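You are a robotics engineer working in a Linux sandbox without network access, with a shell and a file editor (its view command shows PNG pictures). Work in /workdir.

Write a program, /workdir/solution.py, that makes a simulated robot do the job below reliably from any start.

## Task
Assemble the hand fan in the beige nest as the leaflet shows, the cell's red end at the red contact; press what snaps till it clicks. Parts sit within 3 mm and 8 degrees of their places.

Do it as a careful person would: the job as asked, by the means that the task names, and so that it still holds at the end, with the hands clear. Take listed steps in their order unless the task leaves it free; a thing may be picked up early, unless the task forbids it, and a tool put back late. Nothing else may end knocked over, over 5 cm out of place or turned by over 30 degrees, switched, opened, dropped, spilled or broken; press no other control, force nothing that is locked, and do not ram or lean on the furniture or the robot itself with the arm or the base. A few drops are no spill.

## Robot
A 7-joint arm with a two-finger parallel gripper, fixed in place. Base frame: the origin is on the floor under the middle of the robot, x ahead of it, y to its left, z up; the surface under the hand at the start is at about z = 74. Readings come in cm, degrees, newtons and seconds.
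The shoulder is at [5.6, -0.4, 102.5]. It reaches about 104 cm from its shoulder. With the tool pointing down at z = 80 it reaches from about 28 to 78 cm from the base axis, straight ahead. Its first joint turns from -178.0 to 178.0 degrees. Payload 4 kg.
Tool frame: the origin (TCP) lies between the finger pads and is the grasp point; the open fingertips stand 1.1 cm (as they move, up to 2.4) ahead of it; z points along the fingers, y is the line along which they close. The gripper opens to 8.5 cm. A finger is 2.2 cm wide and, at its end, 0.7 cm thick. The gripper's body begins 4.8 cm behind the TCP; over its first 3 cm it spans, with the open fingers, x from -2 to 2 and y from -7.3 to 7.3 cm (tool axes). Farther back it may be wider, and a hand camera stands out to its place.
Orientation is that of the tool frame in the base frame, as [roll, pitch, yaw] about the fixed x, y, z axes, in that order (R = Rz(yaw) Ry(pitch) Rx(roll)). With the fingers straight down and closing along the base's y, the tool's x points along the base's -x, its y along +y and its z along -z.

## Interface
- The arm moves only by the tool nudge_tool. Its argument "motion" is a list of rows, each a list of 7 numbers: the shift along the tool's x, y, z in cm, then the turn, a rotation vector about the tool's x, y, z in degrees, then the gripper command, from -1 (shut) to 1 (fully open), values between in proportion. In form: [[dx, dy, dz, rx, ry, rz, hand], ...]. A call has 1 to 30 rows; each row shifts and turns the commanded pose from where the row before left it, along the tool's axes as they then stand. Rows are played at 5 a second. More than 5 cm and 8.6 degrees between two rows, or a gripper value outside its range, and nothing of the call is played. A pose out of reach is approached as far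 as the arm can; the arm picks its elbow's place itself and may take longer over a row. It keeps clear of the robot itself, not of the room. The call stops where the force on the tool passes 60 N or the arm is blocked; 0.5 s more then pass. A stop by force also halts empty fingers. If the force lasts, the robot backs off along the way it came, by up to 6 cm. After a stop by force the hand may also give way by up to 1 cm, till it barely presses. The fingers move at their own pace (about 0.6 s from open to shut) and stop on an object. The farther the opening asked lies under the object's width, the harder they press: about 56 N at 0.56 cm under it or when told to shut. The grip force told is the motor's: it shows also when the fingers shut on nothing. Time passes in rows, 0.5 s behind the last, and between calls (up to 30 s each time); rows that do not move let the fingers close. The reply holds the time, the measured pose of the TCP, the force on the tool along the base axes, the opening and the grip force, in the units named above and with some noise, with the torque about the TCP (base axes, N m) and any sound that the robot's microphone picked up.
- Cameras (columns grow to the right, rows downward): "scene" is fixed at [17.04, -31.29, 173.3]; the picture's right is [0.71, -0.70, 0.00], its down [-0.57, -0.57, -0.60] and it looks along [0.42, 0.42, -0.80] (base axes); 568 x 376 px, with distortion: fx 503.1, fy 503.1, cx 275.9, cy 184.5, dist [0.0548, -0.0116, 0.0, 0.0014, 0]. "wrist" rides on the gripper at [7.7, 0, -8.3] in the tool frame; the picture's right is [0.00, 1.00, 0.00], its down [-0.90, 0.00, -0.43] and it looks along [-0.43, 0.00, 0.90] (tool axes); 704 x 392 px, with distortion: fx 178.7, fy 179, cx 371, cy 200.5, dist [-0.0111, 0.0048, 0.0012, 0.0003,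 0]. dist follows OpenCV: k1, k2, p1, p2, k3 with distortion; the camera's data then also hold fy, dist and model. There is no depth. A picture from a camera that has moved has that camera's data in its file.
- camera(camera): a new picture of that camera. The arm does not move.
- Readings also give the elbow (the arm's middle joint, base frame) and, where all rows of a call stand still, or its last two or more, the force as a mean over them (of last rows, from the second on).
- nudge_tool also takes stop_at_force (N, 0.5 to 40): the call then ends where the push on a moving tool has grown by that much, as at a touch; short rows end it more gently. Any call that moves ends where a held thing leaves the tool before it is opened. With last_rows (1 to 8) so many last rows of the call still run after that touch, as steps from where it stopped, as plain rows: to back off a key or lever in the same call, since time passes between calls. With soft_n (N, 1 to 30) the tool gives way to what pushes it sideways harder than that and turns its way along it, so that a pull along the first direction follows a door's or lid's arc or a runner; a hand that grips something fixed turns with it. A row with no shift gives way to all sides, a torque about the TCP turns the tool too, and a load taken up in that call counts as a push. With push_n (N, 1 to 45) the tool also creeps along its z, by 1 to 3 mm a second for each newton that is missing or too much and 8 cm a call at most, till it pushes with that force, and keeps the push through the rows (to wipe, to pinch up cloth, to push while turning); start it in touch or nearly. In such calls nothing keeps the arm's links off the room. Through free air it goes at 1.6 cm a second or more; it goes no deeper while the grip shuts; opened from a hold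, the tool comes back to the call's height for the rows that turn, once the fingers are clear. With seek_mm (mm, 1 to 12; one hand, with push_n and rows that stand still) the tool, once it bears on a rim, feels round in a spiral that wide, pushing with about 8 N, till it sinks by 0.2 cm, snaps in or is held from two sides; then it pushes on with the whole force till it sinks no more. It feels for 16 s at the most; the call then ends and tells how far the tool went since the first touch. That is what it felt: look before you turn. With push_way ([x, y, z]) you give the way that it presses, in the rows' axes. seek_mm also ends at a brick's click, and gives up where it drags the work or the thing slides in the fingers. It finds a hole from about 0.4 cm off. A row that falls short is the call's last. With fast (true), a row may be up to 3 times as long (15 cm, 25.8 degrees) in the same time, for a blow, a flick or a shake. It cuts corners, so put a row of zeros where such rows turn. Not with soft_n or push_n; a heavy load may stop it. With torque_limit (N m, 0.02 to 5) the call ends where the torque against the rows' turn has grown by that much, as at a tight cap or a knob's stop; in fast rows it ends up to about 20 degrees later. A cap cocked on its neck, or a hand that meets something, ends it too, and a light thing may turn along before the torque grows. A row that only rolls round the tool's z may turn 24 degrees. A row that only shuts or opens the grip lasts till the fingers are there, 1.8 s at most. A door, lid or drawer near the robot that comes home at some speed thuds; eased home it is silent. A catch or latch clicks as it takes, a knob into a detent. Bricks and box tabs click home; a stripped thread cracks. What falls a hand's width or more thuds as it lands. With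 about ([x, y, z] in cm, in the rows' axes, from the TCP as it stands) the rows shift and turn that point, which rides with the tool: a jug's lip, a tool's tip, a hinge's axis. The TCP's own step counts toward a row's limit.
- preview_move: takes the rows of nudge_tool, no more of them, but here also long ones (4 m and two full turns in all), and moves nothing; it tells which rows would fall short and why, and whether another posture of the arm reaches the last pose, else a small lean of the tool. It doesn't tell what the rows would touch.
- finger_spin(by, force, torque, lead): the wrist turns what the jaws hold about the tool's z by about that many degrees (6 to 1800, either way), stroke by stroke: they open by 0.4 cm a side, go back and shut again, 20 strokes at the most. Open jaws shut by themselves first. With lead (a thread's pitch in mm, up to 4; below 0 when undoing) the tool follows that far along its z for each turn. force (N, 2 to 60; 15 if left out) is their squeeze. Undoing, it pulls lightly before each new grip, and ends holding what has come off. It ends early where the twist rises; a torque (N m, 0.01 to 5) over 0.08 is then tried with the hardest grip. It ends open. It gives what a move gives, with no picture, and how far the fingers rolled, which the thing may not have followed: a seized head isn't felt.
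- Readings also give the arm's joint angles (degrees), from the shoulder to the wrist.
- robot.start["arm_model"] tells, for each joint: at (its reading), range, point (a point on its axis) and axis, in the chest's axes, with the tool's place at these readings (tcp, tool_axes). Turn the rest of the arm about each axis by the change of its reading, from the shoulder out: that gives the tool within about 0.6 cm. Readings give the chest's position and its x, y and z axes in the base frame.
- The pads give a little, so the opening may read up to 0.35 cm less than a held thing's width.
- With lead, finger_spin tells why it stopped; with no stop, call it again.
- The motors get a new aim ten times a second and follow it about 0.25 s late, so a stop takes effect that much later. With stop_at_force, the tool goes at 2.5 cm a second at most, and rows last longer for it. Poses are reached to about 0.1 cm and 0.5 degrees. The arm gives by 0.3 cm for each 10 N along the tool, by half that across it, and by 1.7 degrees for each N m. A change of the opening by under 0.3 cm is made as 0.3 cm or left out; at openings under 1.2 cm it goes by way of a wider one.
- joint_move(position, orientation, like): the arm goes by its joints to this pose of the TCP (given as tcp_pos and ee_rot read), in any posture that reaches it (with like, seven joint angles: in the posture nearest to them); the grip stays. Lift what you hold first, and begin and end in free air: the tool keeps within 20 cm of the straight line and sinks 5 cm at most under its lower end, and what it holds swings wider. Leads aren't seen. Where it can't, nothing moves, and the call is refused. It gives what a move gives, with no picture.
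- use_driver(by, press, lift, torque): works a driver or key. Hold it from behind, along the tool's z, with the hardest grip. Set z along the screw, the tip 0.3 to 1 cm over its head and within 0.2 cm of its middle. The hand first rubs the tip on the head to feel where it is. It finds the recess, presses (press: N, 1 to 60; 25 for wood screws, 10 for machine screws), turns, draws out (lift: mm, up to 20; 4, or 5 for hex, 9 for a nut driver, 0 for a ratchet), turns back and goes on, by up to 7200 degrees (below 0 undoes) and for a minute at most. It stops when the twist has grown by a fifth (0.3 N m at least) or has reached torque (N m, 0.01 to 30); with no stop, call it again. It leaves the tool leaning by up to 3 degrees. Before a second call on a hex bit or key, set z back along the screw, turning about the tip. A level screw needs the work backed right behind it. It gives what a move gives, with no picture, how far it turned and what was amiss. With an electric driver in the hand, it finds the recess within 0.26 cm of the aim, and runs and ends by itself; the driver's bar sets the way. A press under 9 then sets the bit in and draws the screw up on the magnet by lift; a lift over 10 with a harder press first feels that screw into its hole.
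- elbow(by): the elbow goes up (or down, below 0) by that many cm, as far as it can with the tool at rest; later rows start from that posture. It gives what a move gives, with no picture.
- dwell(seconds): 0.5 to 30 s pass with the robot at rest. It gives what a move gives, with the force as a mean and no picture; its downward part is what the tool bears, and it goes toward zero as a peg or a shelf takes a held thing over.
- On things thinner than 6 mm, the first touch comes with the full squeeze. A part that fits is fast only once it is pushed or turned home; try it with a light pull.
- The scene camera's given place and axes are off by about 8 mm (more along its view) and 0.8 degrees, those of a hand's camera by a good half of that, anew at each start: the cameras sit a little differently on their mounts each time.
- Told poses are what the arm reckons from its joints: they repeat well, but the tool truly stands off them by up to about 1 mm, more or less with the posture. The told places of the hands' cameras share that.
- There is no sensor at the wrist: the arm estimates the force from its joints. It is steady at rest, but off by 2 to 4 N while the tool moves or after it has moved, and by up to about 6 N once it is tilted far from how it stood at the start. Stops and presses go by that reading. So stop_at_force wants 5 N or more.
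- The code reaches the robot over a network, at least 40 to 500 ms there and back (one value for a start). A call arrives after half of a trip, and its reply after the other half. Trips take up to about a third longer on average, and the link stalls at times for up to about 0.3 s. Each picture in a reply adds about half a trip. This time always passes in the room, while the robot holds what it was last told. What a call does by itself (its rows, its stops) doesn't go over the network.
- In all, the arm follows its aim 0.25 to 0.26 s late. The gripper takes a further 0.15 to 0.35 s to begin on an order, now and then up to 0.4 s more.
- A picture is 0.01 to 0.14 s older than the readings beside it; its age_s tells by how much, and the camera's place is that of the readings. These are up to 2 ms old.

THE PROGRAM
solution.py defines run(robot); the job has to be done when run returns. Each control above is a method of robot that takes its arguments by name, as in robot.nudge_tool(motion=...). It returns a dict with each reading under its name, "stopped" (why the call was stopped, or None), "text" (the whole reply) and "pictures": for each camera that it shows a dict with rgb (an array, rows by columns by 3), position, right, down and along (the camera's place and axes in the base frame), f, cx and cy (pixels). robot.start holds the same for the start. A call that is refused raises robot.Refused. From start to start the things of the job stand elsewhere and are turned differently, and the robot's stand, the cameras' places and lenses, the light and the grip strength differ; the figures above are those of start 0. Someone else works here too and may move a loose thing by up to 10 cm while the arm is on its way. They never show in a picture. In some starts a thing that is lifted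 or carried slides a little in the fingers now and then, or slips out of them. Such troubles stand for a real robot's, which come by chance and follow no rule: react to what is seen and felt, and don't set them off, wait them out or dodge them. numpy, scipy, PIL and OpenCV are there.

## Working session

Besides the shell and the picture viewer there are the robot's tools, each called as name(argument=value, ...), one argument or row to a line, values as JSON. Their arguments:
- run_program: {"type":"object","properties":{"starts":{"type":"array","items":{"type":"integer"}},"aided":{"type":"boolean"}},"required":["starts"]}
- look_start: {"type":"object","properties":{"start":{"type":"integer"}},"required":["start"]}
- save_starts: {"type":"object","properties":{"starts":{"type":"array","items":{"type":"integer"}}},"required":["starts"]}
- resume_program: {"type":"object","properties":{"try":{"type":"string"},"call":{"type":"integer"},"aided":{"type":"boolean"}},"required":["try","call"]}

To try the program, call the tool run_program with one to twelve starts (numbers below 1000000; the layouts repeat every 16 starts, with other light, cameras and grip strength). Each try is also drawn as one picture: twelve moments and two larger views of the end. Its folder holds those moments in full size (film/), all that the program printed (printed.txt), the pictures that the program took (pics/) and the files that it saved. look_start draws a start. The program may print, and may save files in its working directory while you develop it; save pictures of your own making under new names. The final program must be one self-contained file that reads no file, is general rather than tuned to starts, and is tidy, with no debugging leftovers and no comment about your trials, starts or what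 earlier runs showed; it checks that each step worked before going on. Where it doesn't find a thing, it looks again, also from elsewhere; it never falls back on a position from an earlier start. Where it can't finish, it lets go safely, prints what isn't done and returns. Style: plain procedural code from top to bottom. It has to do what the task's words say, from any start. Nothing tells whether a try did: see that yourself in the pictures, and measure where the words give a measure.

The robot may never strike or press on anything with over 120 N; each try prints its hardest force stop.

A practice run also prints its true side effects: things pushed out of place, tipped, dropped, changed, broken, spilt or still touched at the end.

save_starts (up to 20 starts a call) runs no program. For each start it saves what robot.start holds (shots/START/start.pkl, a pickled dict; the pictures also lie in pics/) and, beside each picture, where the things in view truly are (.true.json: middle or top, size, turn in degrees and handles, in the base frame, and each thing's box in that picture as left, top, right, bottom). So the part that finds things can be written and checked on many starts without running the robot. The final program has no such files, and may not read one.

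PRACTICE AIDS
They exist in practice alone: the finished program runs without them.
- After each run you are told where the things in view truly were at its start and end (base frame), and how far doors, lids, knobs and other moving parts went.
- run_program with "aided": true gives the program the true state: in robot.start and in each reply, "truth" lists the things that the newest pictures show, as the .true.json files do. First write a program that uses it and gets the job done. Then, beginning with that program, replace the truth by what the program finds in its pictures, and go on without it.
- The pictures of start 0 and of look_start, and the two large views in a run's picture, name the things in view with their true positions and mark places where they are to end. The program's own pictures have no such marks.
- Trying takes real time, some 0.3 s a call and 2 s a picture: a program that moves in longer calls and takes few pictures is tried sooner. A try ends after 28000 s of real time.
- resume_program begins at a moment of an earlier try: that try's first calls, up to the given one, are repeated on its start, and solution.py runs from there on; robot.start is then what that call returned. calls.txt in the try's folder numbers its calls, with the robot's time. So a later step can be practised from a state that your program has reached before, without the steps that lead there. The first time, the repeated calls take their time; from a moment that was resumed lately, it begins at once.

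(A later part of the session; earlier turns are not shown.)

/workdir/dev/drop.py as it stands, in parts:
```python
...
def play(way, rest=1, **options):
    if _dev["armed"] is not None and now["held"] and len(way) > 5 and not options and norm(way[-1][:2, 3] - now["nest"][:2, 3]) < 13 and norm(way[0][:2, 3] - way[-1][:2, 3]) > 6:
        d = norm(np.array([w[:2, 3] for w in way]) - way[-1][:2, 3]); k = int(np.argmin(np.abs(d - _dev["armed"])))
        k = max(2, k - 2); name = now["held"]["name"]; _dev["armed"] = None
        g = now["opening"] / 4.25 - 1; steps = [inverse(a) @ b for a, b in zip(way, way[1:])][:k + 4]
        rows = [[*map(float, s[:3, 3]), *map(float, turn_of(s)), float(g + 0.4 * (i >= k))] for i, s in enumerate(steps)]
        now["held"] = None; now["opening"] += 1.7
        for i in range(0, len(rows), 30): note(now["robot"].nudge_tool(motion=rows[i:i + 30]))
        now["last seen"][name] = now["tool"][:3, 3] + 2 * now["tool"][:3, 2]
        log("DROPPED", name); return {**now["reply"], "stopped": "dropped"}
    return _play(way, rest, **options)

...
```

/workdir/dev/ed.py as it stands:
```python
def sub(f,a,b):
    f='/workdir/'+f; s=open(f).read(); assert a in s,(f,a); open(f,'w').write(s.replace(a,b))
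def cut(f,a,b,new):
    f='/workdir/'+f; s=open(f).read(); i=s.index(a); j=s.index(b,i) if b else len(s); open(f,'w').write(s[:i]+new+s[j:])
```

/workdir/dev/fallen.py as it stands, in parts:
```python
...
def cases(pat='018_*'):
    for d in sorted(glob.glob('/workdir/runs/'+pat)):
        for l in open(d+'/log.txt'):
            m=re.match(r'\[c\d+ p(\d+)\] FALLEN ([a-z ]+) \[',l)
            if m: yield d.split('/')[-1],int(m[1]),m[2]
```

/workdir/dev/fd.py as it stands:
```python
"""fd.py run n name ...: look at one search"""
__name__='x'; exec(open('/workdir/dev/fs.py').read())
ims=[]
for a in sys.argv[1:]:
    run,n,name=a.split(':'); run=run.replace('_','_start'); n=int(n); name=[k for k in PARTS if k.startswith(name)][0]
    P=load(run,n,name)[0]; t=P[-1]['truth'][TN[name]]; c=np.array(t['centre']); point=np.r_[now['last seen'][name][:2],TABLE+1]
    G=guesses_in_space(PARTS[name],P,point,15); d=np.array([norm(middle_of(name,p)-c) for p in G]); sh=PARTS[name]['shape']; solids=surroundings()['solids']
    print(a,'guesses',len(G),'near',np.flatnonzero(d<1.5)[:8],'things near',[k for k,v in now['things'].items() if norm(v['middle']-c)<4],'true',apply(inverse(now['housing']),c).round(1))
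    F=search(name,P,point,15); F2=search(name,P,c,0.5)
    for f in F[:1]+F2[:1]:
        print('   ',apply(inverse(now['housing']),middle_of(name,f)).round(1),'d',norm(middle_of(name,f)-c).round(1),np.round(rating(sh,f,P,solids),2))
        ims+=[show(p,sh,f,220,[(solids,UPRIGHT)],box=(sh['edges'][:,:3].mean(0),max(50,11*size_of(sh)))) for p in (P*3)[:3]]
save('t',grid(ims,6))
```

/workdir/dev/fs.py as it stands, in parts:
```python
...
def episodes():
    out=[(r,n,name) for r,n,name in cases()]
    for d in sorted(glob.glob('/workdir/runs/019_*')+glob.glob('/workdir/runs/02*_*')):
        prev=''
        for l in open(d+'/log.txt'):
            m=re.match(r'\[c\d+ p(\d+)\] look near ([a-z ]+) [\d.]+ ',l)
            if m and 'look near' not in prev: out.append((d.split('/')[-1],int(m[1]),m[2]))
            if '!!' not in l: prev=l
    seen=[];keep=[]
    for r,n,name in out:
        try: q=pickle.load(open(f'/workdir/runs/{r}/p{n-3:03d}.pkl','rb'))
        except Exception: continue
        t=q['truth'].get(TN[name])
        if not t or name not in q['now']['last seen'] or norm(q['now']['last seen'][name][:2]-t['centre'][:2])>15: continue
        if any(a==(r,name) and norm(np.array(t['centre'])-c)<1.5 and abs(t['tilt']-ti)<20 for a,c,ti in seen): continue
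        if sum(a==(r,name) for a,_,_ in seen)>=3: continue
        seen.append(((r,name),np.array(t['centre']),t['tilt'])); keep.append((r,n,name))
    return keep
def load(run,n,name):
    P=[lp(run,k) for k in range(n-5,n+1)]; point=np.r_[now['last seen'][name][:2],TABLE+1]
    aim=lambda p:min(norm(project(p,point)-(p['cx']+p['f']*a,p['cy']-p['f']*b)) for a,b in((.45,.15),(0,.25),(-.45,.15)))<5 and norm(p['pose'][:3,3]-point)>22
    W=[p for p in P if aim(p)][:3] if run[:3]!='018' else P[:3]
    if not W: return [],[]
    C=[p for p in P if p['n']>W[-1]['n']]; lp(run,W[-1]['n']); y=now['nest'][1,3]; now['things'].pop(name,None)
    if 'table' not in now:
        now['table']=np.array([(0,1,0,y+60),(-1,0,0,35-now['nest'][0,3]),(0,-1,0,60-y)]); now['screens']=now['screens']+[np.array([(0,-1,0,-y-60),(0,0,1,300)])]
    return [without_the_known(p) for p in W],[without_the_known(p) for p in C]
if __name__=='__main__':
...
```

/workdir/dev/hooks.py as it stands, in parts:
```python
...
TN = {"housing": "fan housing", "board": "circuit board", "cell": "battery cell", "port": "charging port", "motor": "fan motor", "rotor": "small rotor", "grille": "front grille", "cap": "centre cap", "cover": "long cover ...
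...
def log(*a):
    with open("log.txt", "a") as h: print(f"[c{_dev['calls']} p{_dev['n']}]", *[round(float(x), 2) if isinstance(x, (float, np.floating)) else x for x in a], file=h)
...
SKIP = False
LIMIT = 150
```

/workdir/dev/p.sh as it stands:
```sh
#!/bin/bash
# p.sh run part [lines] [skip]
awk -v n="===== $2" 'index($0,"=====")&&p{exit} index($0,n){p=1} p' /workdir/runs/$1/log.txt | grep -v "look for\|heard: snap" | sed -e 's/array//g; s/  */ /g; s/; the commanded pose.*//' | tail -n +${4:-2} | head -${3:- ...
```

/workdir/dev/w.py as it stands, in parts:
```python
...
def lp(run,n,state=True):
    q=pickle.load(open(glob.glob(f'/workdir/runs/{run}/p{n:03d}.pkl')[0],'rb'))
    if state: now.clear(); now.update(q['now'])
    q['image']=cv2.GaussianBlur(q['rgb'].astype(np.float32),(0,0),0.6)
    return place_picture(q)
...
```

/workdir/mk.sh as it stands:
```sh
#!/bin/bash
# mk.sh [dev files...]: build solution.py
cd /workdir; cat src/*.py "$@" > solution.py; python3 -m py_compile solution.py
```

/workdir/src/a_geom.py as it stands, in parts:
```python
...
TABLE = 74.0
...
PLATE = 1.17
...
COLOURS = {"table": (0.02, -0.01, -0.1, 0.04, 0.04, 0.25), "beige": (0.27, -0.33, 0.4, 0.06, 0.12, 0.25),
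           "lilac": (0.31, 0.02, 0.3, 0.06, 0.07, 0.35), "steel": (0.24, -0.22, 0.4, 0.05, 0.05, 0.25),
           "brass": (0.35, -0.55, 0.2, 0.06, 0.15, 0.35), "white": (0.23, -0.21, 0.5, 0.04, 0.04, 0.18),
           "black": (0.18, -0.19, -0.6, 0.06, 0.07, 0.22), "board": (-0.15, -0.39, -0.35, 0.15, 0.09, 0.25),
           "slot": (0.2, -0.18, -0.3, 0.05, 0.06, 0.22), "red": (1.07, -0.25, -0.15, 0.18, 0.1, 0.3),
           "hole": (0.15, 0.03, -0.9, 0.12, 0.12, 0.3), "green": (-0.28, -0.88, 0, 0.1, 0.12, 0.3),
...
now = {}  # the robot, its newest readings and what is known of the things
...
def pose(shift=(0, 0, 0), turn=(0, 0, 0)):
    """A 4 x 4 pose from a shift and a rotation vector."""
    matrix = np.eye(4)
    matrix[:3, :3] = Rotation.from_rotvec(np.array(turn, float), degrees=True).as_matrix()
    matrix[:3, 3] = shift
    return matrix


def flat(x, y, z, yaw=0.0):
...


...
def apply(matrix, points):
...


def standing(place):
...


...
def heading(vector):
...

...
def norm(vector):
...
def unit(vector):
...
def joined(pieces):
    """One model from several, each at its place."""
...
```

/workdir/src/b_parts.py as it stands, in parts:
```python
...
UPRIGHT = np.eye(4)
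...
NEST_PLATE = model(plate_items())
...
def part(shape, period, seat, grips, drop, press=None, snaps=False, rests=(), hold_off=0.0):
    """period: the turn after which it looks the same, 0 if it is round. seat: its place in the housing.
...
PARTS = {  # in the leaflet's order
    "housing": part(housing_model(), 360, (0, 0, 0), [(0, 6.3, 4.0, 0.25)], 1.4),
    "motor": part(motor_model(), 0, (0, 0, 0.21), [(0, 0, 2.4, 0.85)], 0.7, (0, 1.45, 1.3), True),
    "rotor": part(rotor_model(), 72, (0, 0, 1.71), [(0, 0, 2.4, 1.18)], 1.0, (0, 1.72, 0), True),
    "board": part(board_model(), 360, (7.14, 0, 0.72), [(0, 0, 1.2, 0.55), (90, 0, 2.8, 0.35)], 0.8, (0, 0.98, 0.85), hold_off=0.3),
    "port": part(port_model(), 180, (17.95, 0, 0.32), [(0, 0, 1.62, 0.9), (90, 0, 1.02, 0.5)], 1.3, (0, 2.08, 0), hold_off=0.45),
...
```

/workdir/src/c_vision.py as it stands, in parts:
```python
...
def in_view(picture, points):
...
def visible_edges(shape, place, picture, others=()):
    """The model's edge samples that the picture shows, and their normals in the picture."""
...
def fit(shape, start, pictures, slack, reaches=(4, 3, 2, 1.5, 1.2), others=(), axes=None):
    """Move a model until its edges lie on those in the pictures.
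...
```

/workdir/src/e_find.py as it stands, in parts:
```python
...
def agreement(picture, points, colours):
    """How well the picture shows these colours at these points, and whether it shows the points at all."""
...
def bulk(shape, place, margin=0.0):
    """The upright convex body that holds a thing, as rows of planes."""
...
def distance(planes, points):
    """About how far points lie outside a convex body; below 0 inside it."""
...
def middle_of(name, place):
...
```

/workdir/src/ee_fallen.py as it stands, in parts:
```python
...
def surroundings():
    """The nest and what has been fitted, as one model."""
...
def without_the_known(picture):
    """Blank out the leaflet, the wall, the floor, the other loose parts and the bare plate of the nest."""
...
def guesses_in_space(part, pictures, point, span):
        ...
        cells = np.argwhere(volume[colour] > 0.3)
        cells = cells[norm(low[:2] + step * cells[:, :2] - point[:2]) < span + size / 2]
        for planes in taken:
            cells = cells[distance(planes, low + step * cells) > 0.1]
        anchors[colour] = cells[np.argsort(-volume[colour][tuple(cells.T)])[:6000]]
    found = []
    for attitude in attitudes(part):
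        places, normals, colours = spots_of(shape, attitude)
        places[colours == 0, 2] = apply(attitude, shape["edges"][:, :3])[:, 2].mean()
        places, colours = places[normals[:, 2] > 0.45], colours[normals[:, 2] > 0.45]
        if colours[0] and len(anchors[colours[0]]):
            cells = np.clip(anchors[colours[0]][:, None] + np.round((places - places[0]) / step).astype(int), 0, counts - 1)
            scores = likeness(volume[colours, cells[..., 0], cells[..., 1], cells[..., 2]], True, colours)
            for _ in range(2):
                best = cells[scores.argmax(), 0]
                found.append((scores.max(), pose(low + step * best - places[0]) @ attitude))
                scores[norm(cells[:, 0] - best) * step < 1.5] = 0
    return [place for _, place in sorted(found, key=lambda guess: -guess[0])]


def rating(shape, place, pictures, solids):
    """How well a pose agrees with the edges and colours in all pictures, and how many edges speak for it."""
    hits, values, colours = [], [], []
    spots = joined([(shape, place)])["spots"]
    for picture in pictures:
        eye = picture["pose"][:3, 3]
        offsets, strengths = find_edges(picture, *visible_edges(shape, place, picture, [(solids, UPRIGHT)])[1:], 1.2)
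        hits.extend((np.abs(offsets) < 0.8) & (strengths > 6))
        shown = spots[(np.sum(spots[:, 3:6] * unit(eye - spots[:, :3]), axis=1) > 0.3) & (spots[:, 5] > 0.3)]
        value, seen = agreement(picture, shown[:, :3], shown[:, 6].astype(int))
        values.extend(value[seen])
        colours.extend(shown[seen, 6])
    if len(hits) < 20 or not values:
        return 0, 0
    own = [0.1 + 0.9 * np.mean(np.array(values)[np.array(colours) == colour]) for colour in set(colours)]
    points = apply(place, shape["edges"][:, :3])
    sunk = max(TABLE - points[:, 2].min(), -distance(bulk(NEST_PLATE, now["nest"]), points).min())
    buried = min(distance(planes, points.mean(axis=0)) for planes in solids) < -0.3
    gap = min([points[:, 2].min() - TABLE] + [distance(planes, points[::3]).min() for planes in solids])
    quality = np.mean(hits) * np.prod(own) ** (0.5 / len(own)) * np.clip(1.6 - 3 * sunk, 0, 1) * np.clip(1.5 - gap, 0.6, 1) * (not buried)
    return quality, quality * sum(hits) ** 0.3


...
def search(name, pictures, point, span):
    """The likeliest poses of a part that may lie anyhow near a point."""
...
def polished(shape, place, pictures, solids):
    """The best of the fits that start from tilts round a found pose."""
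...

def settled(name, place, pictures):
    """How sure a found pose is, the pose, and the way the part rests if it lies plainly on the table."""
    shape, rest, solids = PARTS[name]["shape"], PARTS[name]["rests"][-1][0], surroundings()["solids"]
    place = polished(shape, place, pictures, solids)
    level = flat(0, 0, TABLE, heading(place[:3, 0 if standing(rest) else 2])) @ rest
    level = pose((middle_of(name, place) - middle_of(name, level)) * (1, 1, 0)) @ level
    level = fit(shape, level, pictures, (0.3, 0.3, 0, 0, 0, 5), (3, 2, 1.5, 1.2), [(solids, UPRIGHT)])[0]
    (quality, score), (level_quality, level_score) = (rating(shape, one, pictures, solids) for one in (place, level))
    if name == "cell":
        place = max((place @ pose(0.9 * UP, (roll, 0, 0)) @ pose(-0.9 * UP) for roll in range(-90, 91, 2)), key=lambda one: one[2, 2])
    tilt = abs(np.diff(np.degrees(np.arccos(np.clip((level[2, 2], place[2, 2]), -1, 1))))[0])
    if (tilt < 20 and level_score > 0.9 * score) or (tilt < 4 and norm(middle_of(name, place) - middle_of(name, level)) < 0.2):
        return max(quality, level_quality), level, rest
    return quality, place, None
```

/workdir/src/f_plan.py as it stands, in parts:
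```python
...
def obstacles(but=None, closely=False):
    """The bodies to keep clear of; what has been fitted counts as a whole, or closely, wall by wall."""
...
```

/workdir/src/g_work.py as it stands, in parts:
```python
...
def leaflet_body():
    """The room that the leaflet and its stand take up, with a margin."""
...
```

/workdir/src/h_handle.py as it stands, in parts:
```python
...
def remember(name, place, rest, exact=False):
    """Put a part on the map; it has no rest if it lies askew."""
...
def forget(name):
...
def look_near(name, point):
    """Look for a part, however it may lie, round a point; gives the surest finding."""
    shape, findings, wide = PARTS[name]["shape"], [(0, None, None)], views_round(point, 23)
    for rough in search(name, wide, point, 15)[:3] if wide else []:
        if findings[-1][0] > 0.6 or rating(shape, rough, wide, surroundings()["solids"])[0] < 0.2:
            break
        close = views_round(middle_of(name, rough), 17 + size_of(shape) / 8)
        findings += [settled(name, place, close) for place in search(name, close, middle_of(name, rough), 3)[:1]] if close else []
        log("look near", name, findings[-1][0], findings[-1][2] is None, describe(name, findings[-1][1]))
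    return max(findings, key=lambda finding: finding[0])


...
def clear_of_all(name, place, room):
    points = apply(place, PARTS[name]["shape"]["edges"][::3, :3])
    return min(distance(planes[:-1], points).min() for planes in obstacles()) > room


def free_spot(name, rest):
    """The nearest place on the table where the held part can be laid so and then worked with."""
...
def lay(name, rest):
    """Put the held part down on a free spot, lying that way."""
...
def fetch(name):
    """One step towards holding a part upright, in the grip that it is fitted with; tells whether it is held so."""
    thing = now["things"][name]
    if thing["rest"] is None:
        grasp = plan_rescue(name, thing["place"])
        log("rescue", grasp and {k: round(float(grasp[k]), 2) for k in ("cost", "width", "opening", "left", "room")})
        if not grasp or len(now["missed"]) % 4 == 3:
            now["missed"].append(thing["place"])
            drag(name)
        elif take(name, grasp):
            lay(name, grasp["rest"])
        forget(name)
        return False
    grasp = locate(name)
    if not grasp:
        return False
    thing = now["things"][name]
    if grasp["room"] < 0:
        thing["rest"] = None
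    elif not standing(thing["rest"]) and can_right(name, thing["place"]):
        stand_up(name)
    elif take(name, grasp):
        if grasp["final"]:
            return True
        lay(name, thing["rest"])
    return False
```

```bash
cd /workdir && cat > dev/q.py <<'E'
"""q.py NNN...: quality of true and false findings"""
import sys,glob,re
S={}
for b in sys.argv[1:]:
  for d in sorted(glob.glob(f'/workdir/runs/{b}_*')):
    seen=set()
    for l in open(d+'/log.txt'):
        if d.endswith('023_start56') and 'FAILED red' in l: break
        m=re.search(r'look near ([a-z ]+) ([\d.]+) \w+ at \[([^\]]*)\].*TRUE d ([\d.]+) tilt \d+( \(old\))?',l)
        if not m: continue
        p=[float(x) for x in m[3].split()]; key=(m[1],round(p[0]/2),round(p[1]/2))
        if key in seen: continue
        seen.add(key); on=-7<p[0]<21 and abs(p[1])<6.8
        S.setdefault(m[1],([],[]))[float(m[4])>1].append(f"{float(m[2])*100:.0f}"+'*'*on)
for k,(t,f) in S.items(): print(f'{k[:6]:6} true',*sorted(t),'| false',*sorted(f,key=lambda s:-int(s.strip('*')))[:8])
E
python3 dev/q.py 020 021 022 023; bash dev/p.sh 023_start57 key 40 | cut -c1-120 | tail -32
```

```text
key    true 38 44 64 65 66 68 70 70 76 79* 81 82 82 83 86 89 89 | false
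rotor  true 76 76 90 91 91 94 95 96 96 | false
port   true 41* 57* 70 80 | false 64* 47*
motor  true 52 57 62 63 65 66 66 68 68 68 72 | false 69 65 56* 51 47* 43* 35 20
board  true 67 68 68 71 71 73 73* 78* 79 81 85 | false
black  true 47 68 70 74 76 76 77 77 85 88 89 89 90 | false 48* 43*
grille true 69 74 84 84 85 86 87 | false
red co true 73 77 79 80 83 84 87 88* 89 96 | false 52* 51* 42* 36 30* 28* 25*
housin true 53 54* 54* 55* 56 57* 59 63 64 72 | false
cell   true 76 88 92 96 | false
cover  true 65 74 76 | false
knob   true 79 84 | false 47* 46* 45* 41* 39*
cap    true 63 72 | false
[c556 p168] gripped 1.22 22.7 0.9 [-0.063 0.064] [-0.132 0.071 3.173] [-0.5 0. -0. ]
[c556 p168] lay at [45.704 -8.524 74. ] -12.0 [-29.44 5.636]
[c559 p169] laid [-0.02 -0.02 -0.07]
[c563 p170] seen key (True, 0.74, ([45.866, -8.492, 74.775]), ([0.162, 0.032, 0. ])) TRUE [45.7, -8.5] foot 74.0 yaw -2.
[c565 p170] take True 2.67 -11.91 [-0. -0.] miss 0.08
[c567 p171] gripped 1.22 23.7 0.88 [0.007 0.031] [0.065 0.074 3.536] [0. 0. 0.]
[c568 p171] !! stopped in row 5: the held thing left the tool
[c568 p171] DROPPED key
[c580 p177] look near key 0.66 True at [31.3 -7.5 -0.6] tilt 96 TRUE d 0.1 tilt 90
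[c580 p177] rescue {'cost': 7.6, 'width': 1.18, 'opening': 2.38, 'left': 0.0, 'room': 1.68}
[c583 p177] take None 1.68 120.06 [ 4.442 -2.536] miss 0.1
[c585 p178] gripped 1.22 23.1 0.95 [-0.053 0.043] [0.627 0.073 2.022] [-0. -0.3 0. ]
[c585 p178] lay at [ 47.539 -14.55 74.57 ] 40.0 [-7.808 -6.246]
[c588 p179] laid [-0.02 -0.02 0.06]
[c603 p185] look near key 0.66 True at [32.7 -7.3 -0.4] tilt 80 TRUE d 0.3 tilt 90
[c603 p185] rescue {'cost': 6.97, 'width': 1.18, 'opening': 2.38, 'left': 0.0, 'room': 2.01}
[c605 p185] take None 2.01 38.73 [-1.188 0.897] miss 0.04
[c607 p186] gripped 0.64 0.2 0.0 [0. 0.] [-0.773 -0.221 2.713] [ 0. 0. -0.]
[c621 p192] look near key 0.61 True at [32.9 -7. -0.4] tilt 96 TRUE d 0.3 tilt 90
[c621 p192] rescue {'cost': 7.75, 'width': 1.18, 'opening': 2.38, 'left': 0.0, 'room': 1.93}
[c624 p192] take None 1.93 -141.61 [-4.365 -0.987] miss 0.05
[c626 p193] gripped 1.12 23.8 0.95 [0.11 0.07] [-0.635 0.114 2.083] [-0.4 -0. 0. ]
[c626 p193] lay at [ 46.352 -15.546 74.57 ] 40.0 [7.756 6.447]
[c627 p193] !! stopped in row 22: the held thing left the tool
[c639 p199] look near key 0.68 True at [28.9 -3.6 -0.5] tilt 180 TRUE d 0.2 tilt 0
[c639 p199] rescue {'cost': 49.18, 'width': 1.18, 'opening': 2.38, 'left': 0.0, 'room': 1.53}
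[c641 p199] take None 1.53 -141.08 [23.33 19.275] miss 0.02
[c643 p200] gripped 1.22 23.5 0.73 [-0.218 0.083] [-0.95 0.131 2.256] [ 0. -0. 0.]
[c643 p200] lay at [ 46.352 -15.546 74.57 ] 40.0 [46.064 38.4 ]
[c647 p201] laid [-0. 0.05 0.04]
[c662 p207] look near key 0.61 True at [32.8 -7.1 -0.4] tilt 82 TRUE d 0.3 tilt 90
[c662 p207] rescue {'cost': 7.5, 'width': 1.18, 'opening': 2.38, 'left': 0.0, 'room': 1.97}
```

```bash
cd /workdir && cat > dev/fc.py <<'E'
"""fc.py half batches: cache close-view findings"""
exec(open('/workdir/dev/fallen.py').read())
def eps(batches):
  out=[]
  for b in batches:
    for d in sorted(glob.glob(f'/workdir/runs/{b}_*')):
      seen=set()
      for l in open(d+'/log.txt'):
        if d.endswith('023_start56') and 'FAILED red' in l: break
        m=re.search(r'p(\d+)\] look near ([a-z ]+) ([\d.]+) \w+ at \[([^\]]*)\].*TRUE d ([\d.]+) tilt (\d+)',l)
        if not m: continue
        p=[float(x) for x in m[4].split()]; key=(m[2],round(p[0]/2),round(p[1]/2))
        if key in seen: continue
        seen.add(key); out.append((d.split('/')[-1],int(m[1]),m[2],p,float(m[5])<1,int(m[6])))
  return out
def close(run,n,name,p):
    P=[lp(run,k) for k in (n-2,n-1,n)]; now['things'].pop(name,None)
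    now['screens']=[leaflet_body()]+now['screens'][1:]; c=apply(now['housing'],p)
    return [without_the_known(q) for q in P if norm(q['pose'][:3,3]-c)<27 and in_view(q,c[None])[0]],c
if __name__=='__main__':
    R=[]
    for e in eps(sys.argv[2:])[int(sys.argv[1])::2]:
        C,c=close(*e[:4]); f=search(e[2],C,c,0.7)[:1] if C else []
        if f: R.append((*e,f[0]))
    pickle.dump(R,open(f'/workdir/dev/fc{sys.argv[1]}.pkl','wb'))
E
cat dev/fallen.py | head -4 | cut -c1-200; export OMP_NUM_THREADS=1 OPENBLAS_NUM_THREADS=1; (python3 dev/fc.py 0 020 021 022 023 & python3 dev/fc.py 1 020 021 022 023; wait) 2>&1 | tail -5; ls -la dev/fc*.pkl
```

```text
exec(open('/workdir/dev/w.py').read())
import re
TN = {"housing": "fan housing", "board": "circuit board", "cell": "battery cell", "port": "charging port", "motor": "fan motor", "rotor": "small rotor", "grille": "front grille", "cap": "centre cap", 
def cases(pat='018_*'):
-rw-r--r-- 1 agent agent 13920 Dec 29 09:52 dev/fc0.pkl
-rw-r--r-- 1 agent agent 13929 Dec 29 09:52 dev/fc1.pkl
```

```bash
cd /workdir && cat > dev/fr.py <<'E'
"""features of cached findings"""
__name__='x'; exec(open('/workdir/dev/fc.py').read())
R=sum([pickle.load(open(f'/workdir/dev/fc{k}.pkl','rb')) for k in (0,1)],[]); out=[]
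for run,n,name,p,true,tilt,f in sorted(R,key=lambda r:(r[4],r[2])):
    C,c=close(run,n,name,p); sh=PARTS[name]['shape']; solids=surroundings()['solids']
    q,pl,rest=settled(name,f,C); t=C[-1]['truth'][TN[name]]; true=norm(middle_of(name,pl)-t['centre'])<1
    on=-7<p[0]<21 and abs(p[1])<6.8
    vis=sum(len(visible_edges(sh,pl,k,[(solids,UPRIGHT)])[0]) for k in C)/max(1,sum(len(visible_edges(sh,pl,k)[0]) for k in C))
    pts=apply(pl,sh['edges'][:,:3]); inner=(pts+pts.mean(0))/2; D=np.min([distance(s,inner) for s in solids],axis=0)
    spots=joined([(sh,pl)])['spots']; V={}
    for k in C:
        eye=k['pose'][:3,3]; s=spots[(np.sum(spots[:,3:6]*unit(eye-spots[:,:3]),axis=1)>.3)&(spots[:,5]>.3)]; v,se=agreement(k,s[:,:3],s[:,6].astype(int))
        for a,b in zip(v[se],s[se,6]): V.setdefault(list(COLOURS)[int(b)][:3],[]).append(a)
    mt=np.degrees(np.arccos(np.clip(pl[2,2],-1,1)))
    out.append((true,name,on,q,rest is not None,mt,t['tilt']))
    if (on and name!='housing') or not true or q<0.55: print('T' if true else 'F',run[:3],run[-2:],n,name[:5],'*'*on,f'q{q:.2f} vis{vis:.2f} in{np.mean(D<0):.2f}',' '.join(f'{a}{np.mean(b):.2f}' for a,b in V.items()))
for name in PARTS: print(name[:5],*[f"{q*100:.0f}:{mt:.0f}{'r'*r}/{tt}" for tr,k,on,q,r,mt,tt in out if tr and k==name])
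E
python3 dev/fr.py
```

```text
F 023 57 95 black * q0.45 vis0.88 in0.15 ste0.67 bla0.40
F 023 57 92 black * q0.48 vis0.84 in0.38 ste0.87 bla0.31
F 023 55 226 knob * q0.47 vis1.00 in0.00 whi0.93
F 023 55 232 knob * q0.46 vis1.00 in0.00 whi0.93
F 023 57 291 knob * q0.47 vis1.00 in0.00 whi0.95
F 023 55 229 knob * q0.38 vis1.00 in0.00 whi0.95
F 023 57 288 knob * q0.41 vis1.00 in0.00 whi0.94
F 021 42 80 motor  q0.36 vis1.00 in0.00 met0.62
F 023 55 62 motor * q0.48 vis1.00 in0.00 met0.53
F 021 42 62 motor  q0.24 vis1.00 in0.00 met0.45
F 023 55 65 motor * q0.55 vis0.98 in0.00 met0.66
F 023 58 28 motor * q0.48 vis0.86 in0.00 met0.65
F 023 56 68 port * q0.56 vis0.77 in0.62 ste0.75
F 023 56 101 port * q0.50 vis0.92 in0.00 ste0.81
F 023 56 160 red c * q0.29 vis0.97 in0.00 ste0.97 red0.09
F 023 56 179 red c  q0.34 vis1.00 in0.00 ste0.98 red0.09
F 023 56 157 red c * q0.36 vis0.92 in0.06 ste0.60 red0.10
F 023 56 163 red c * q0.34 vis0.98 in0.00 ste0.99 red0.09
F 023 56 176 red c * q0.51 vis0.99 in0.00 ste0.96 red0.08
F 023 56 182 red c * q0.28 vis0.78 in0.15 ste0.88 red0.09
F 023 58 134 red c * q0.39 vis0.79 in0.57 ste0.88 red0.08
T 023 57 89 black  q0.54 vis1.00 in0.00 ste0.98 bla0.92
T 021 44 34 board * q0.78 vis0.98 in0.00 boa0.86 ste0.93 bla0.76
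T 023 55 137 board * q0.74 vis0.99 in0.00 boa0.81 ste0.93 bla0.89
T 023 54 111 housi * q0.52 vis1.00 in0.00 lil0.78
T 022 33 83 key  q0.41 vis1.00 in0.00 ora0.94
T 022 33 75 key * q0.77 vis0.56 in0.50 ora0.94
T 022 33 193 key  q0.44 vis1.00 in0.00 ora0.93
T 023 56 98 port * q0.61 vis1.00 in0.00 ste0.93 slo0.67
T 023 56 86 port * q0.52 vis0.88 in0.00 ste0.98
T 023 56 170 red c * q0.89 vis0.92 in0.00 ste0.98 red0.97
housi 66:0r/0 69:11/10 63:5/3 75:6/0 70:5/0 67:4/12 65:5/3 52:13/1 76:10/10 73:2/0
motor 68:0r/0 68:0r/0 64:99/90 69:0r/0 55:96/87 69:141/138 67:141/138 60:99/87 65:92/90 64:141/138 73:0r/0
rotor 91:0r/0 93:0r/0 91:0r/0 77:0r/0 95:0r/0 96:0r/0 94:0r/0 96:10/10 76:13/13
board 68:0r/0 78:2/0 85:0r/0 80:0r/0 71:0r/0 80:0r/0 74:1/0 68:0r/0 72:0r/0 67:0r/0 73:0r/0
port 82:0r/0 61:2/0 70:0r/0 52:98/0
black 78:89/90 88:0r/0 68:0r/0 54:81/90 76:93/90 90:0r/0 93:0r/0 86:88/90 71:86/90 77:94/90 78:0r/0 89:90/90 75:89/90
red c 84:90/90 89:92/90 80:87/90 73:0r/0 79:91/90 87:88/90 89:0r/0 96:0r/0 83:89/90 77:85/90
cell 96:0r/85 77:0r/11 91:0r/62 90:0r/34
cover 77:0r/0 65:0r/0 75:0r/0
key 76:90r/90 83:90r/90 73:95/90 41:173/3 83:90r/90 87:179/0 71:90r/90 65:80/90 65:90/90 82:90r/90 95:180/0 77:173/0 44:164/17 85:178/0 78:90r/90 71:178/0 69:179/0
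knob 87:90r/90 79:1/0
grill 84:0r/0 69:0r/0 87:0r/0 83:0r/0 85:23/23 76:8/7 84:0r/0
cap 72:0r/0 66:0r/0
```

```bash
cd /workdir && cat > /tmp/e.py <<'E'
exec(open('dev/ed.py').read())
sub('src/ee_fallen.py','''    own = [0.1 + 0.9 * np.mean(np.array(values)[np.array(colours) == colour]) for colour in set(colours)]
''','''    own = np.array([np.mean(np.array(values)[np.array(colours) == colour]) for colour in set(colours)])
    tint = np.prod(0.1 + 0.9 * own) ** (0.5 / len(own)) * min(1, 0.4 + 1.5 * own.min())
''')
sub('src/ee_fallen.py','np.mean(hits) * np.prod(own) ** (0.5 / len(own)) * np.clip','np.mean(hits) * tint * np.clip')
cut('src/ee_fallen.py','def settled(','    level = fit(shape, level','''def levelled(name, place):
    """The nearest pose in which a part lies plainly on the table."""
    rest = PARTS[name]["rests"][-1][0]
    level = flat(0, 0, TABLE, heading(place[:3, 0 if standing(rest) else 2])) @ rest
    return pose((middle_of(name, place) - middle_of(name, level)) * (1, 1, 0)) @ level


def settled(name, place, pictures):
    """How sure a found pose is, the pose, and the way the part rests if it lies plainly on the table.

    A finding on the nest counts for less, since much there looks like a small part."""
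    shape, rest, solids = PARTS[name]["shape"], PARTS[name]["rests"][-1][0], surroundings()["solids"]
    place = polished(shape, place, pictures, solids)
''')
sub('src/ee_fallen.py','level = fit(shape, level, pictures','level = fit(shape, levelled(name, place), pictures')
sub('src/ee_fallen.py','''    if (tilt < 20 and level_score > 0.9 * score) or (tilt < 4 and norm(middle_of(name, place) - middle_of(name, level)) < 0.2):
        return max(quality, level_quality), level, rest
    return quality, place, None''','''    apart = norm(middle_of(name, place) - middle_of(name, level))
    if (tilt < 20 and level_score > (0.72 if clear_of_all(name, level, 0.3) else 0.9) * score) or (tilt < 4 and apart < 0.2):
        return max(quality, level_quality), level, rest
    return quality * (0.85 if distance(bulk(NEST_PLATE, now["nest"])[:-1], middle_of(name, place)) < 0 else 1), place, None''')
sub('src/h_handle.py','for planes in obstacles()) > room\n\n\ndef free_spot','for planes in obstacles(but=name)) > room\n\n\ndef free_spot')
sub('src/h_handle.py','''            lay(name, grasp["rest"])
        forget(name)
        return False
''','''            lay(name, grasp["rest"])
            if name in now["things"] and grasp["left"] < 5:
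                remember(name, levelled(name, now["things"][name]["place"]), PARTS[name]["rests"][-1][0])
                return False
        forget(name)
        return False
''')
E
python3 /tmp/e.py; python3 dev/fr.py | grep -v "^F.*q0.[0-3]" | cut -c1-150 | awk '{if ($1=="F"||$1=="T") print $1,$3,$4,$5,$6,$7,$8; else print}'; cat dev/fs.sh
```

```text
F 55 226 knob * q0.40 vis1.00
F 57 291 knob * q0.40 vis1.00
F 55 62 motor * q0.41 vis1.00
F 55 65 motor * q0.47 vis0.98
F 58 28 motor * q0.41 vis0.86
F 56 68 port * q0.48 vis0.77
F 56 101 port * q0.42 vis0.92
T 57 89 black q0.54 vis1.00 in0.00
T 44 34 board * q0.67 vis0.98
T 55 137 board * q0.63 vis0.99
T 54 102 housi * q0.53 vis1.00
T 54 111 housi * q0.45 vis1.00
T 33 83 key q0.41 vis1.00 in0.00
T 33 75 key * q0.66 vis0.56
T 33 193 key q0.44 vis1.00 in0.00
T 56 98 port * q0.52 vis1.00
T 56 86 port * q0.45 vis0.88
T 56 170 red c * q0.76
housi 66:0r/0 58:11/10 53:5/3 75:0r/0 70:0r/0 67:4/12 56:5/3 45:13/1 76:10/10 73:0r/0
motor 68:0r/0 68:0r/0 64:99/90 69:0r/0 55:96/87 69:141/138 67:141/138 60:99/87 65:92/90 64:141/138 73:0r/0
rotor 91:0r/0 93:0r/0 91:0r/0 77:0r/0 95:0r/0 96:0r/0 94:0r/0 96:10/10 76:13/13
board 68:0r/0 67:2/0 85:0r/0 80:0r/0 71:0r/0 80:0r/0 63:1/0 68:0r/0 72:0r/0 67:0r/0 73:0r/0
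port 82:0r/0 52:2/0 70:0r/0 45:98/0
black 78:89/90 88:0r/0 68:0r/0 54:81/90 76:93/90 90:0r/0 93:0r/0 86:88/90 71:86/90 77:94/90 78:0r/0 89:90/90 75:89/90
red c 84:90/90 76:92/90 80:87/90 73:0r/0 79:91/90 87:88/90 89:0r/0 96:0r/0 83:89/90 77:85/90
cell 96:0r/85 77:0r/11 91:0r/62 90:0r/34
cover 77:0r/0 65:0r/0 75:0r/0
key 76:90r/90 83:90r/90 73:95/90 41:173/3 83:90r/90 87:179/0 71:90r/90 65:90r/90 65:90r/90 82:90r/90 95:180/0 66:173/0 44:164/17 85:178/0 78:90r/90 71
knob 87:90r/90 79:1/0
grill 84:0r/0 69:0r/0 87:0r/0 83:0r/0 85:23/23 76:8/7 84:0r/0
cap 72:0r/0 66:0r/0
#!/bin/bash
cd /workdir; export OMP_NUM_THREADS=1 OPENBLAS_NUM_THREADS=1
python3 dev/fs.py 0 "$@" > /tmp/f0.txt 2>&1 & python3 dev/fs.py 1 "$@" > /tmp/f1.txt 2>&1; wait; cat /tmp/f0.txt /tmp/f1.txt | sort -k3,3 -k1,2 > /tmp/f.txt
```

```bash
cd /workdir && python3 dev/fd.py 023_56:157:red 023_56:176:red 023_55:226:knob 023_55:62:motor 2>&1 | cut -c1-170; python3 dev/s.py 023 -q 400 | sed -n '/start55/,/start56/p' | grep -v "unwind\|DROPPED\|look for\|seen" | cut -c1-110 | grep "knob\|motor" | head -24
```

```text
023_56:157:red guesses 414 near [0 1 2 3 4 5 6 7] things near [] true [10.2  4.4  0.3]
    [10.3  4.   1.9] d 1.6 [0.29 1.17]
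    [10.2  4.5  0.3] d 0.1 [0.88 4.72]
023_56:176:red guesses 414 near [0 1 2 3 4 5 6 7] things near [] true [10.2  4.4  0.3]
    [20.5 -5.8  0.3] d 14.5 [0.26 1.3 ]
    [10.2  4.5  0.3] d 0.1 [0.77 3.95]
023_55:226:knob guesses 230 near [] things near [] true [  6.  -15.5  -0.5]
    [-3.2 -1.1  1.7] d 17.2 [0.46 1.8 ]
    [  5.9 -15.6  -0.4] d 0.1 [0.9  3.56]
023_55:62:motor guesses 230 near [0 1 2 3 4 5 6 7] things near [] true [-0.7  9.8  0. ]
    [1.8 2.5 1.4] d 7.8 [0.53 2.69]
    [-0.9 10.5  0.4] d 0.9 [0.41 1.87]
023_start55 The fan is assembled. | takes {'housing': 5, 'motor': 7, 'rotor': 2, 'board': 4, 'black contact': 
  motor: [c159 p62] look near motor 0.47 True at [-0. -2. 1.5] tilt 32 TRUE d 11.9 tilt 90
  motor: [c165 p65] look near motor 0.56 True at [2. 1.9 1. ] tilt 93 TRUE d 8.4 tilt 90
  motor: [c171 p68] look near motor 0.53 True at [1.5 2.4 1.1] tilt 104 TRUE d 7.8 tilt 90
  motor: [c171 p68] rescue {'cost': 108.24, 'width': 2.38, 'opening': 3.58, 'left': 40.0, 'room': 0.23}
  motor: [c176 p69] gripped 1.81 0.1 0.35 [ 0.007 -0.027] [-0.837 0.004 2.289] [-0. 0. -0.]
  motor: [c190 p75] look near motor 0.58 True at [2.1 1.4 1.6] tilt 67 TRUE d 9.0 tilt 90
  motor: [c196 p78] look near motor 0.49 True at [-0.5 -2. 1.3] tilt 23 TRUE d 11.8 tilt 90
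  motor: [c202 p81] look near motor 0.63 True at [-0.7 9.9 -0.1] tilt 99 TRUE d 0.2 tilt 90
  motor: [c202 p81] rescue {'cost': 71.87, 'width': 2.38, 'opening': 3.58, 'left': 20.0, 'room': 0.81}
  motor: [c219 p88] look near motor 0.65 True at [-2.3 19.8 -0.1] tilt 93 TRUE d 0.2 tilt 90
  motor: [c219 p88] rescue {'cost': 50.24, 'width': 2.38, 'opening': 3.58, 'left': 2.0, 'room': 0.45}
  motor: [c240 p96] look near motor 0.68 False at [-6.5 13.7 -0. ] tilt 0 TRUE d 0.1 tilt 0
  motor: [c257 p103] look near motor 0.62 True at [-4.8 11.6 -0.1] tilt 143 TRUE d 0.3 tilt 138
  motor: [c257 p103] rescue {'cost': 109.87, 'width': 2.38, 'opening': 3.58, 'left': 50.0, 'room': 1.2}
  motor: [c261 p104] gripped 2.39 33.4 0.41 [ 0.064 -0.095] [-0.67 -0.163 1.6 ] [ 0.5 0.1 -0.7]
  motor: [c280 p111] look near motor 0.69 False at [-5.4 13.8 -0. ] tilt 0 TRUE d 0.1 tilt 0
  motor: [c286 p113] held 0.67 [-0.143 0.004] 0.0 err [0.14 0.04 1.22] TRUE [0.21 0.06] foot 1.2 yaw 12.0 tilt
  knob: [c719 p226] look near knob 0.41 True at [ 1.1 -3.2 2. ] tilt 66 TRUE d 13.5 tilt 90
  knob: [c725 p229] look near knob 0.47 True at [ 0.1 -2.7 1.9] tilt 101 TRUE d 14.4 tilt 90
  knob: [c731 p232] look near knob 0.45 True at [-1.6 2.1 2.2] tilt 118 TRUE d 19.4 tilt 90
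```

View /workdir/pics/t.png

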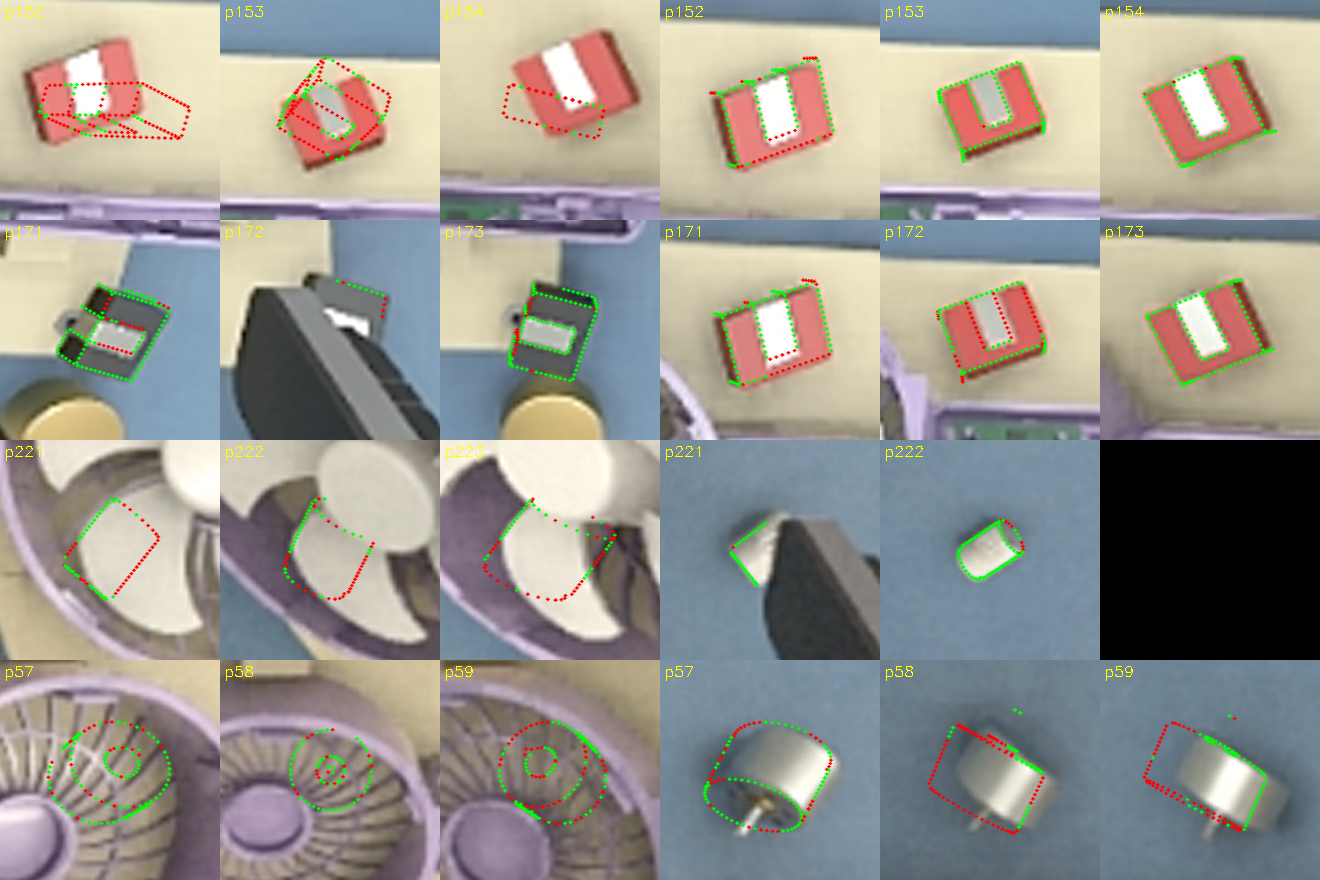

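```bash
cd /workdir && cat > /tmp/e.py <<'E'
exec(open('dev/ed.py').read())
sub('src/ee_fallen.py','''    return quality * (0.85 if distance(bulk(NEST_PLATE, now["nest"])[:-1], middle_of(name, place)) < 0 else 1), place, None''','''    return quality, place, None''')
sub('src/ee_fallen.py','''if it lies plainly on the table.

    A finding on the nest counts for less, since much there looks like a small part."""''','''if it lies plainly on the table."""''')
sub('src/ee_fallen.py','''and how many edges speak for it."""''','''and how many edges speak for it.

    A pose on the nest counts for less, since much there looks like a small part."""''')
sub('src/ee_fallen.py','''    sunk = max(TABLE - points[:, 2].min(), -distance(bulk(NEST_PLATE, now["nest"]), points).min())
''','''    plate = bulk(NEST_PLATE, now["nest"])
    sunk = max(TABLE - points[:, 2].min(), -distance(plate, points).min())
''')
sub('src/ee_fallen.py','''    return quality, quality * sum(hits) ** 0.3
''','''    doubt = 0.85 if distance(plate[:-1], points.mean(axis=0)) < 0 else 1
    return quality * doubt, quality * doubt ** 2.5 * sum(hits) ** 0.3
''')
sub('src/ee_fallen.py','''        places[colours == 0, 2] = apply(attitude, shape["edges"][:, :3])[:, 2].mean()
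''','''        heights = apply(attitude, shape["edges"][:, :3])[:, 2]
        places[colours == 0, 2] = heights.mean()
''')
sub('src/ee_fallen.py','''            for _ in range(2):
                best = cells''','''            foot = step * cells[:, 0, 2] - places[0, 2] + heights.min()
            scores *= np.where(np.minimum(np.abs(foot), np.abs(foot - PLATE)) < 0.1 + step, 1, 0.7 * (foot > 0))
            for _ in range(2):
                best = cells''')
sub('src/h_handle.py','search(name, wide, point, 15)[:3]','search(name, wide, point, 15)[:4]')
sub('dev/fs.py',"    return [without_the_known(p) for p in W]","    now['screens']=[leaflet_body()]+now['screens'][1:]\n    return [without_the_known(p) for p in W]")
sub('dev/fs.py',"out=[(r,n,name) for r,n,name in cases()]","out=[]")
sub('dev/fs.py',"        for l in open(d+'/log.txt'):\n","        for l in open(d+'/log.txt'):\n            if d.endswith('023_start56') and 'FAILED red' in l: break\n")
sub('dev/fs.py',">=3: continue",">=2: continue")
E
python3 /tmp/e.py; python3 dev/fs.py list; timeout 570 bash dev/fs.sh; wc -l /tmp/f0.txt /tmp/f1.txt
```

```text
147
  48 /tmp/f0.txt
  49 /tmp/f1.txt
  97 total
```

```bash
cd /workdir && pkill -f dev/fs.py; cat /tmp/f0.txt /tmp/f1.txt | grep -c "rank 0"; cat /tmp/f0.txt /tmp/f1.txt | grep -v "rank 0" | cut -c1-90; cat /tmp/f0.txt /tmp/f1.txt | grep "rank 0" | awk '$8<0.45' | cut -c1-90
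```

```text
91
019_22 777 cover T0   v2 rank -1 0.27 0.22 0.19 8s
019_25 224 red c T90  v2 rank -1 0.63 0.15 0.13 3s
019_26 1615 cap   T0   v1 rank -1 0.80 0.43 0.40 2s
019_25 76 motor T87  v3 rank -1 0.44 0.36 0.35 5s
023_55 62 motor T90  v3 rank 1 0.44 0.39 0.43 5s
023_55 226 knob  T90  v3 rank -1 0.41 0.38 0.33 4s
019_26 806 red c T90  v1 rank 0 0.95 0.41 0.38 2s
019_26 1123 cover T30  v1 rank 0 0.38 0.29 0.23 | q0.80 d0.1 tilt29 18s
019_27 118 red c T90  v2 rank 0 0.43 0.27 0.14 | q0.74 d0.1 tilt93 8s
021_48 55 red c T90  v3 rank 0 0.88 0.20 0.10 | q0.84 d0.1 tilt89 8s
022_33 83 key   T3   v2 rank 0 0.43 | q0.40 d0.2 tilt172 3s
019_25 284 red c T0   v3 rank 0 0.90 0.30 0.17 | q0.95 d0.1 tilt0 7s
019_26 814 red c T90  v2 rank 0 0.88 0.15 0.11 | q0.80 d0.1 tilt90 7s
021_48 63 red c T0   v3 rank 0 0.95 0.21 0.01 | q0.96 d0.1 tilt0 7s
```

```bash
cd /workdir && sed -i 's/log("DROPPED", name); return {\*\*now\["reply"\], "stopped": "dropped"}/log("DROPPED", name); now["reply"] = {**now["reply"], "stopped": "dropped"}; return now["reply"]/' dev/drop.py && ./mk.sh dev/hooks.py dev/drop.py && sed -i 's/^LIMIT = 150/LIMIT = 110/' solution.py
```

```text
(no output)
```

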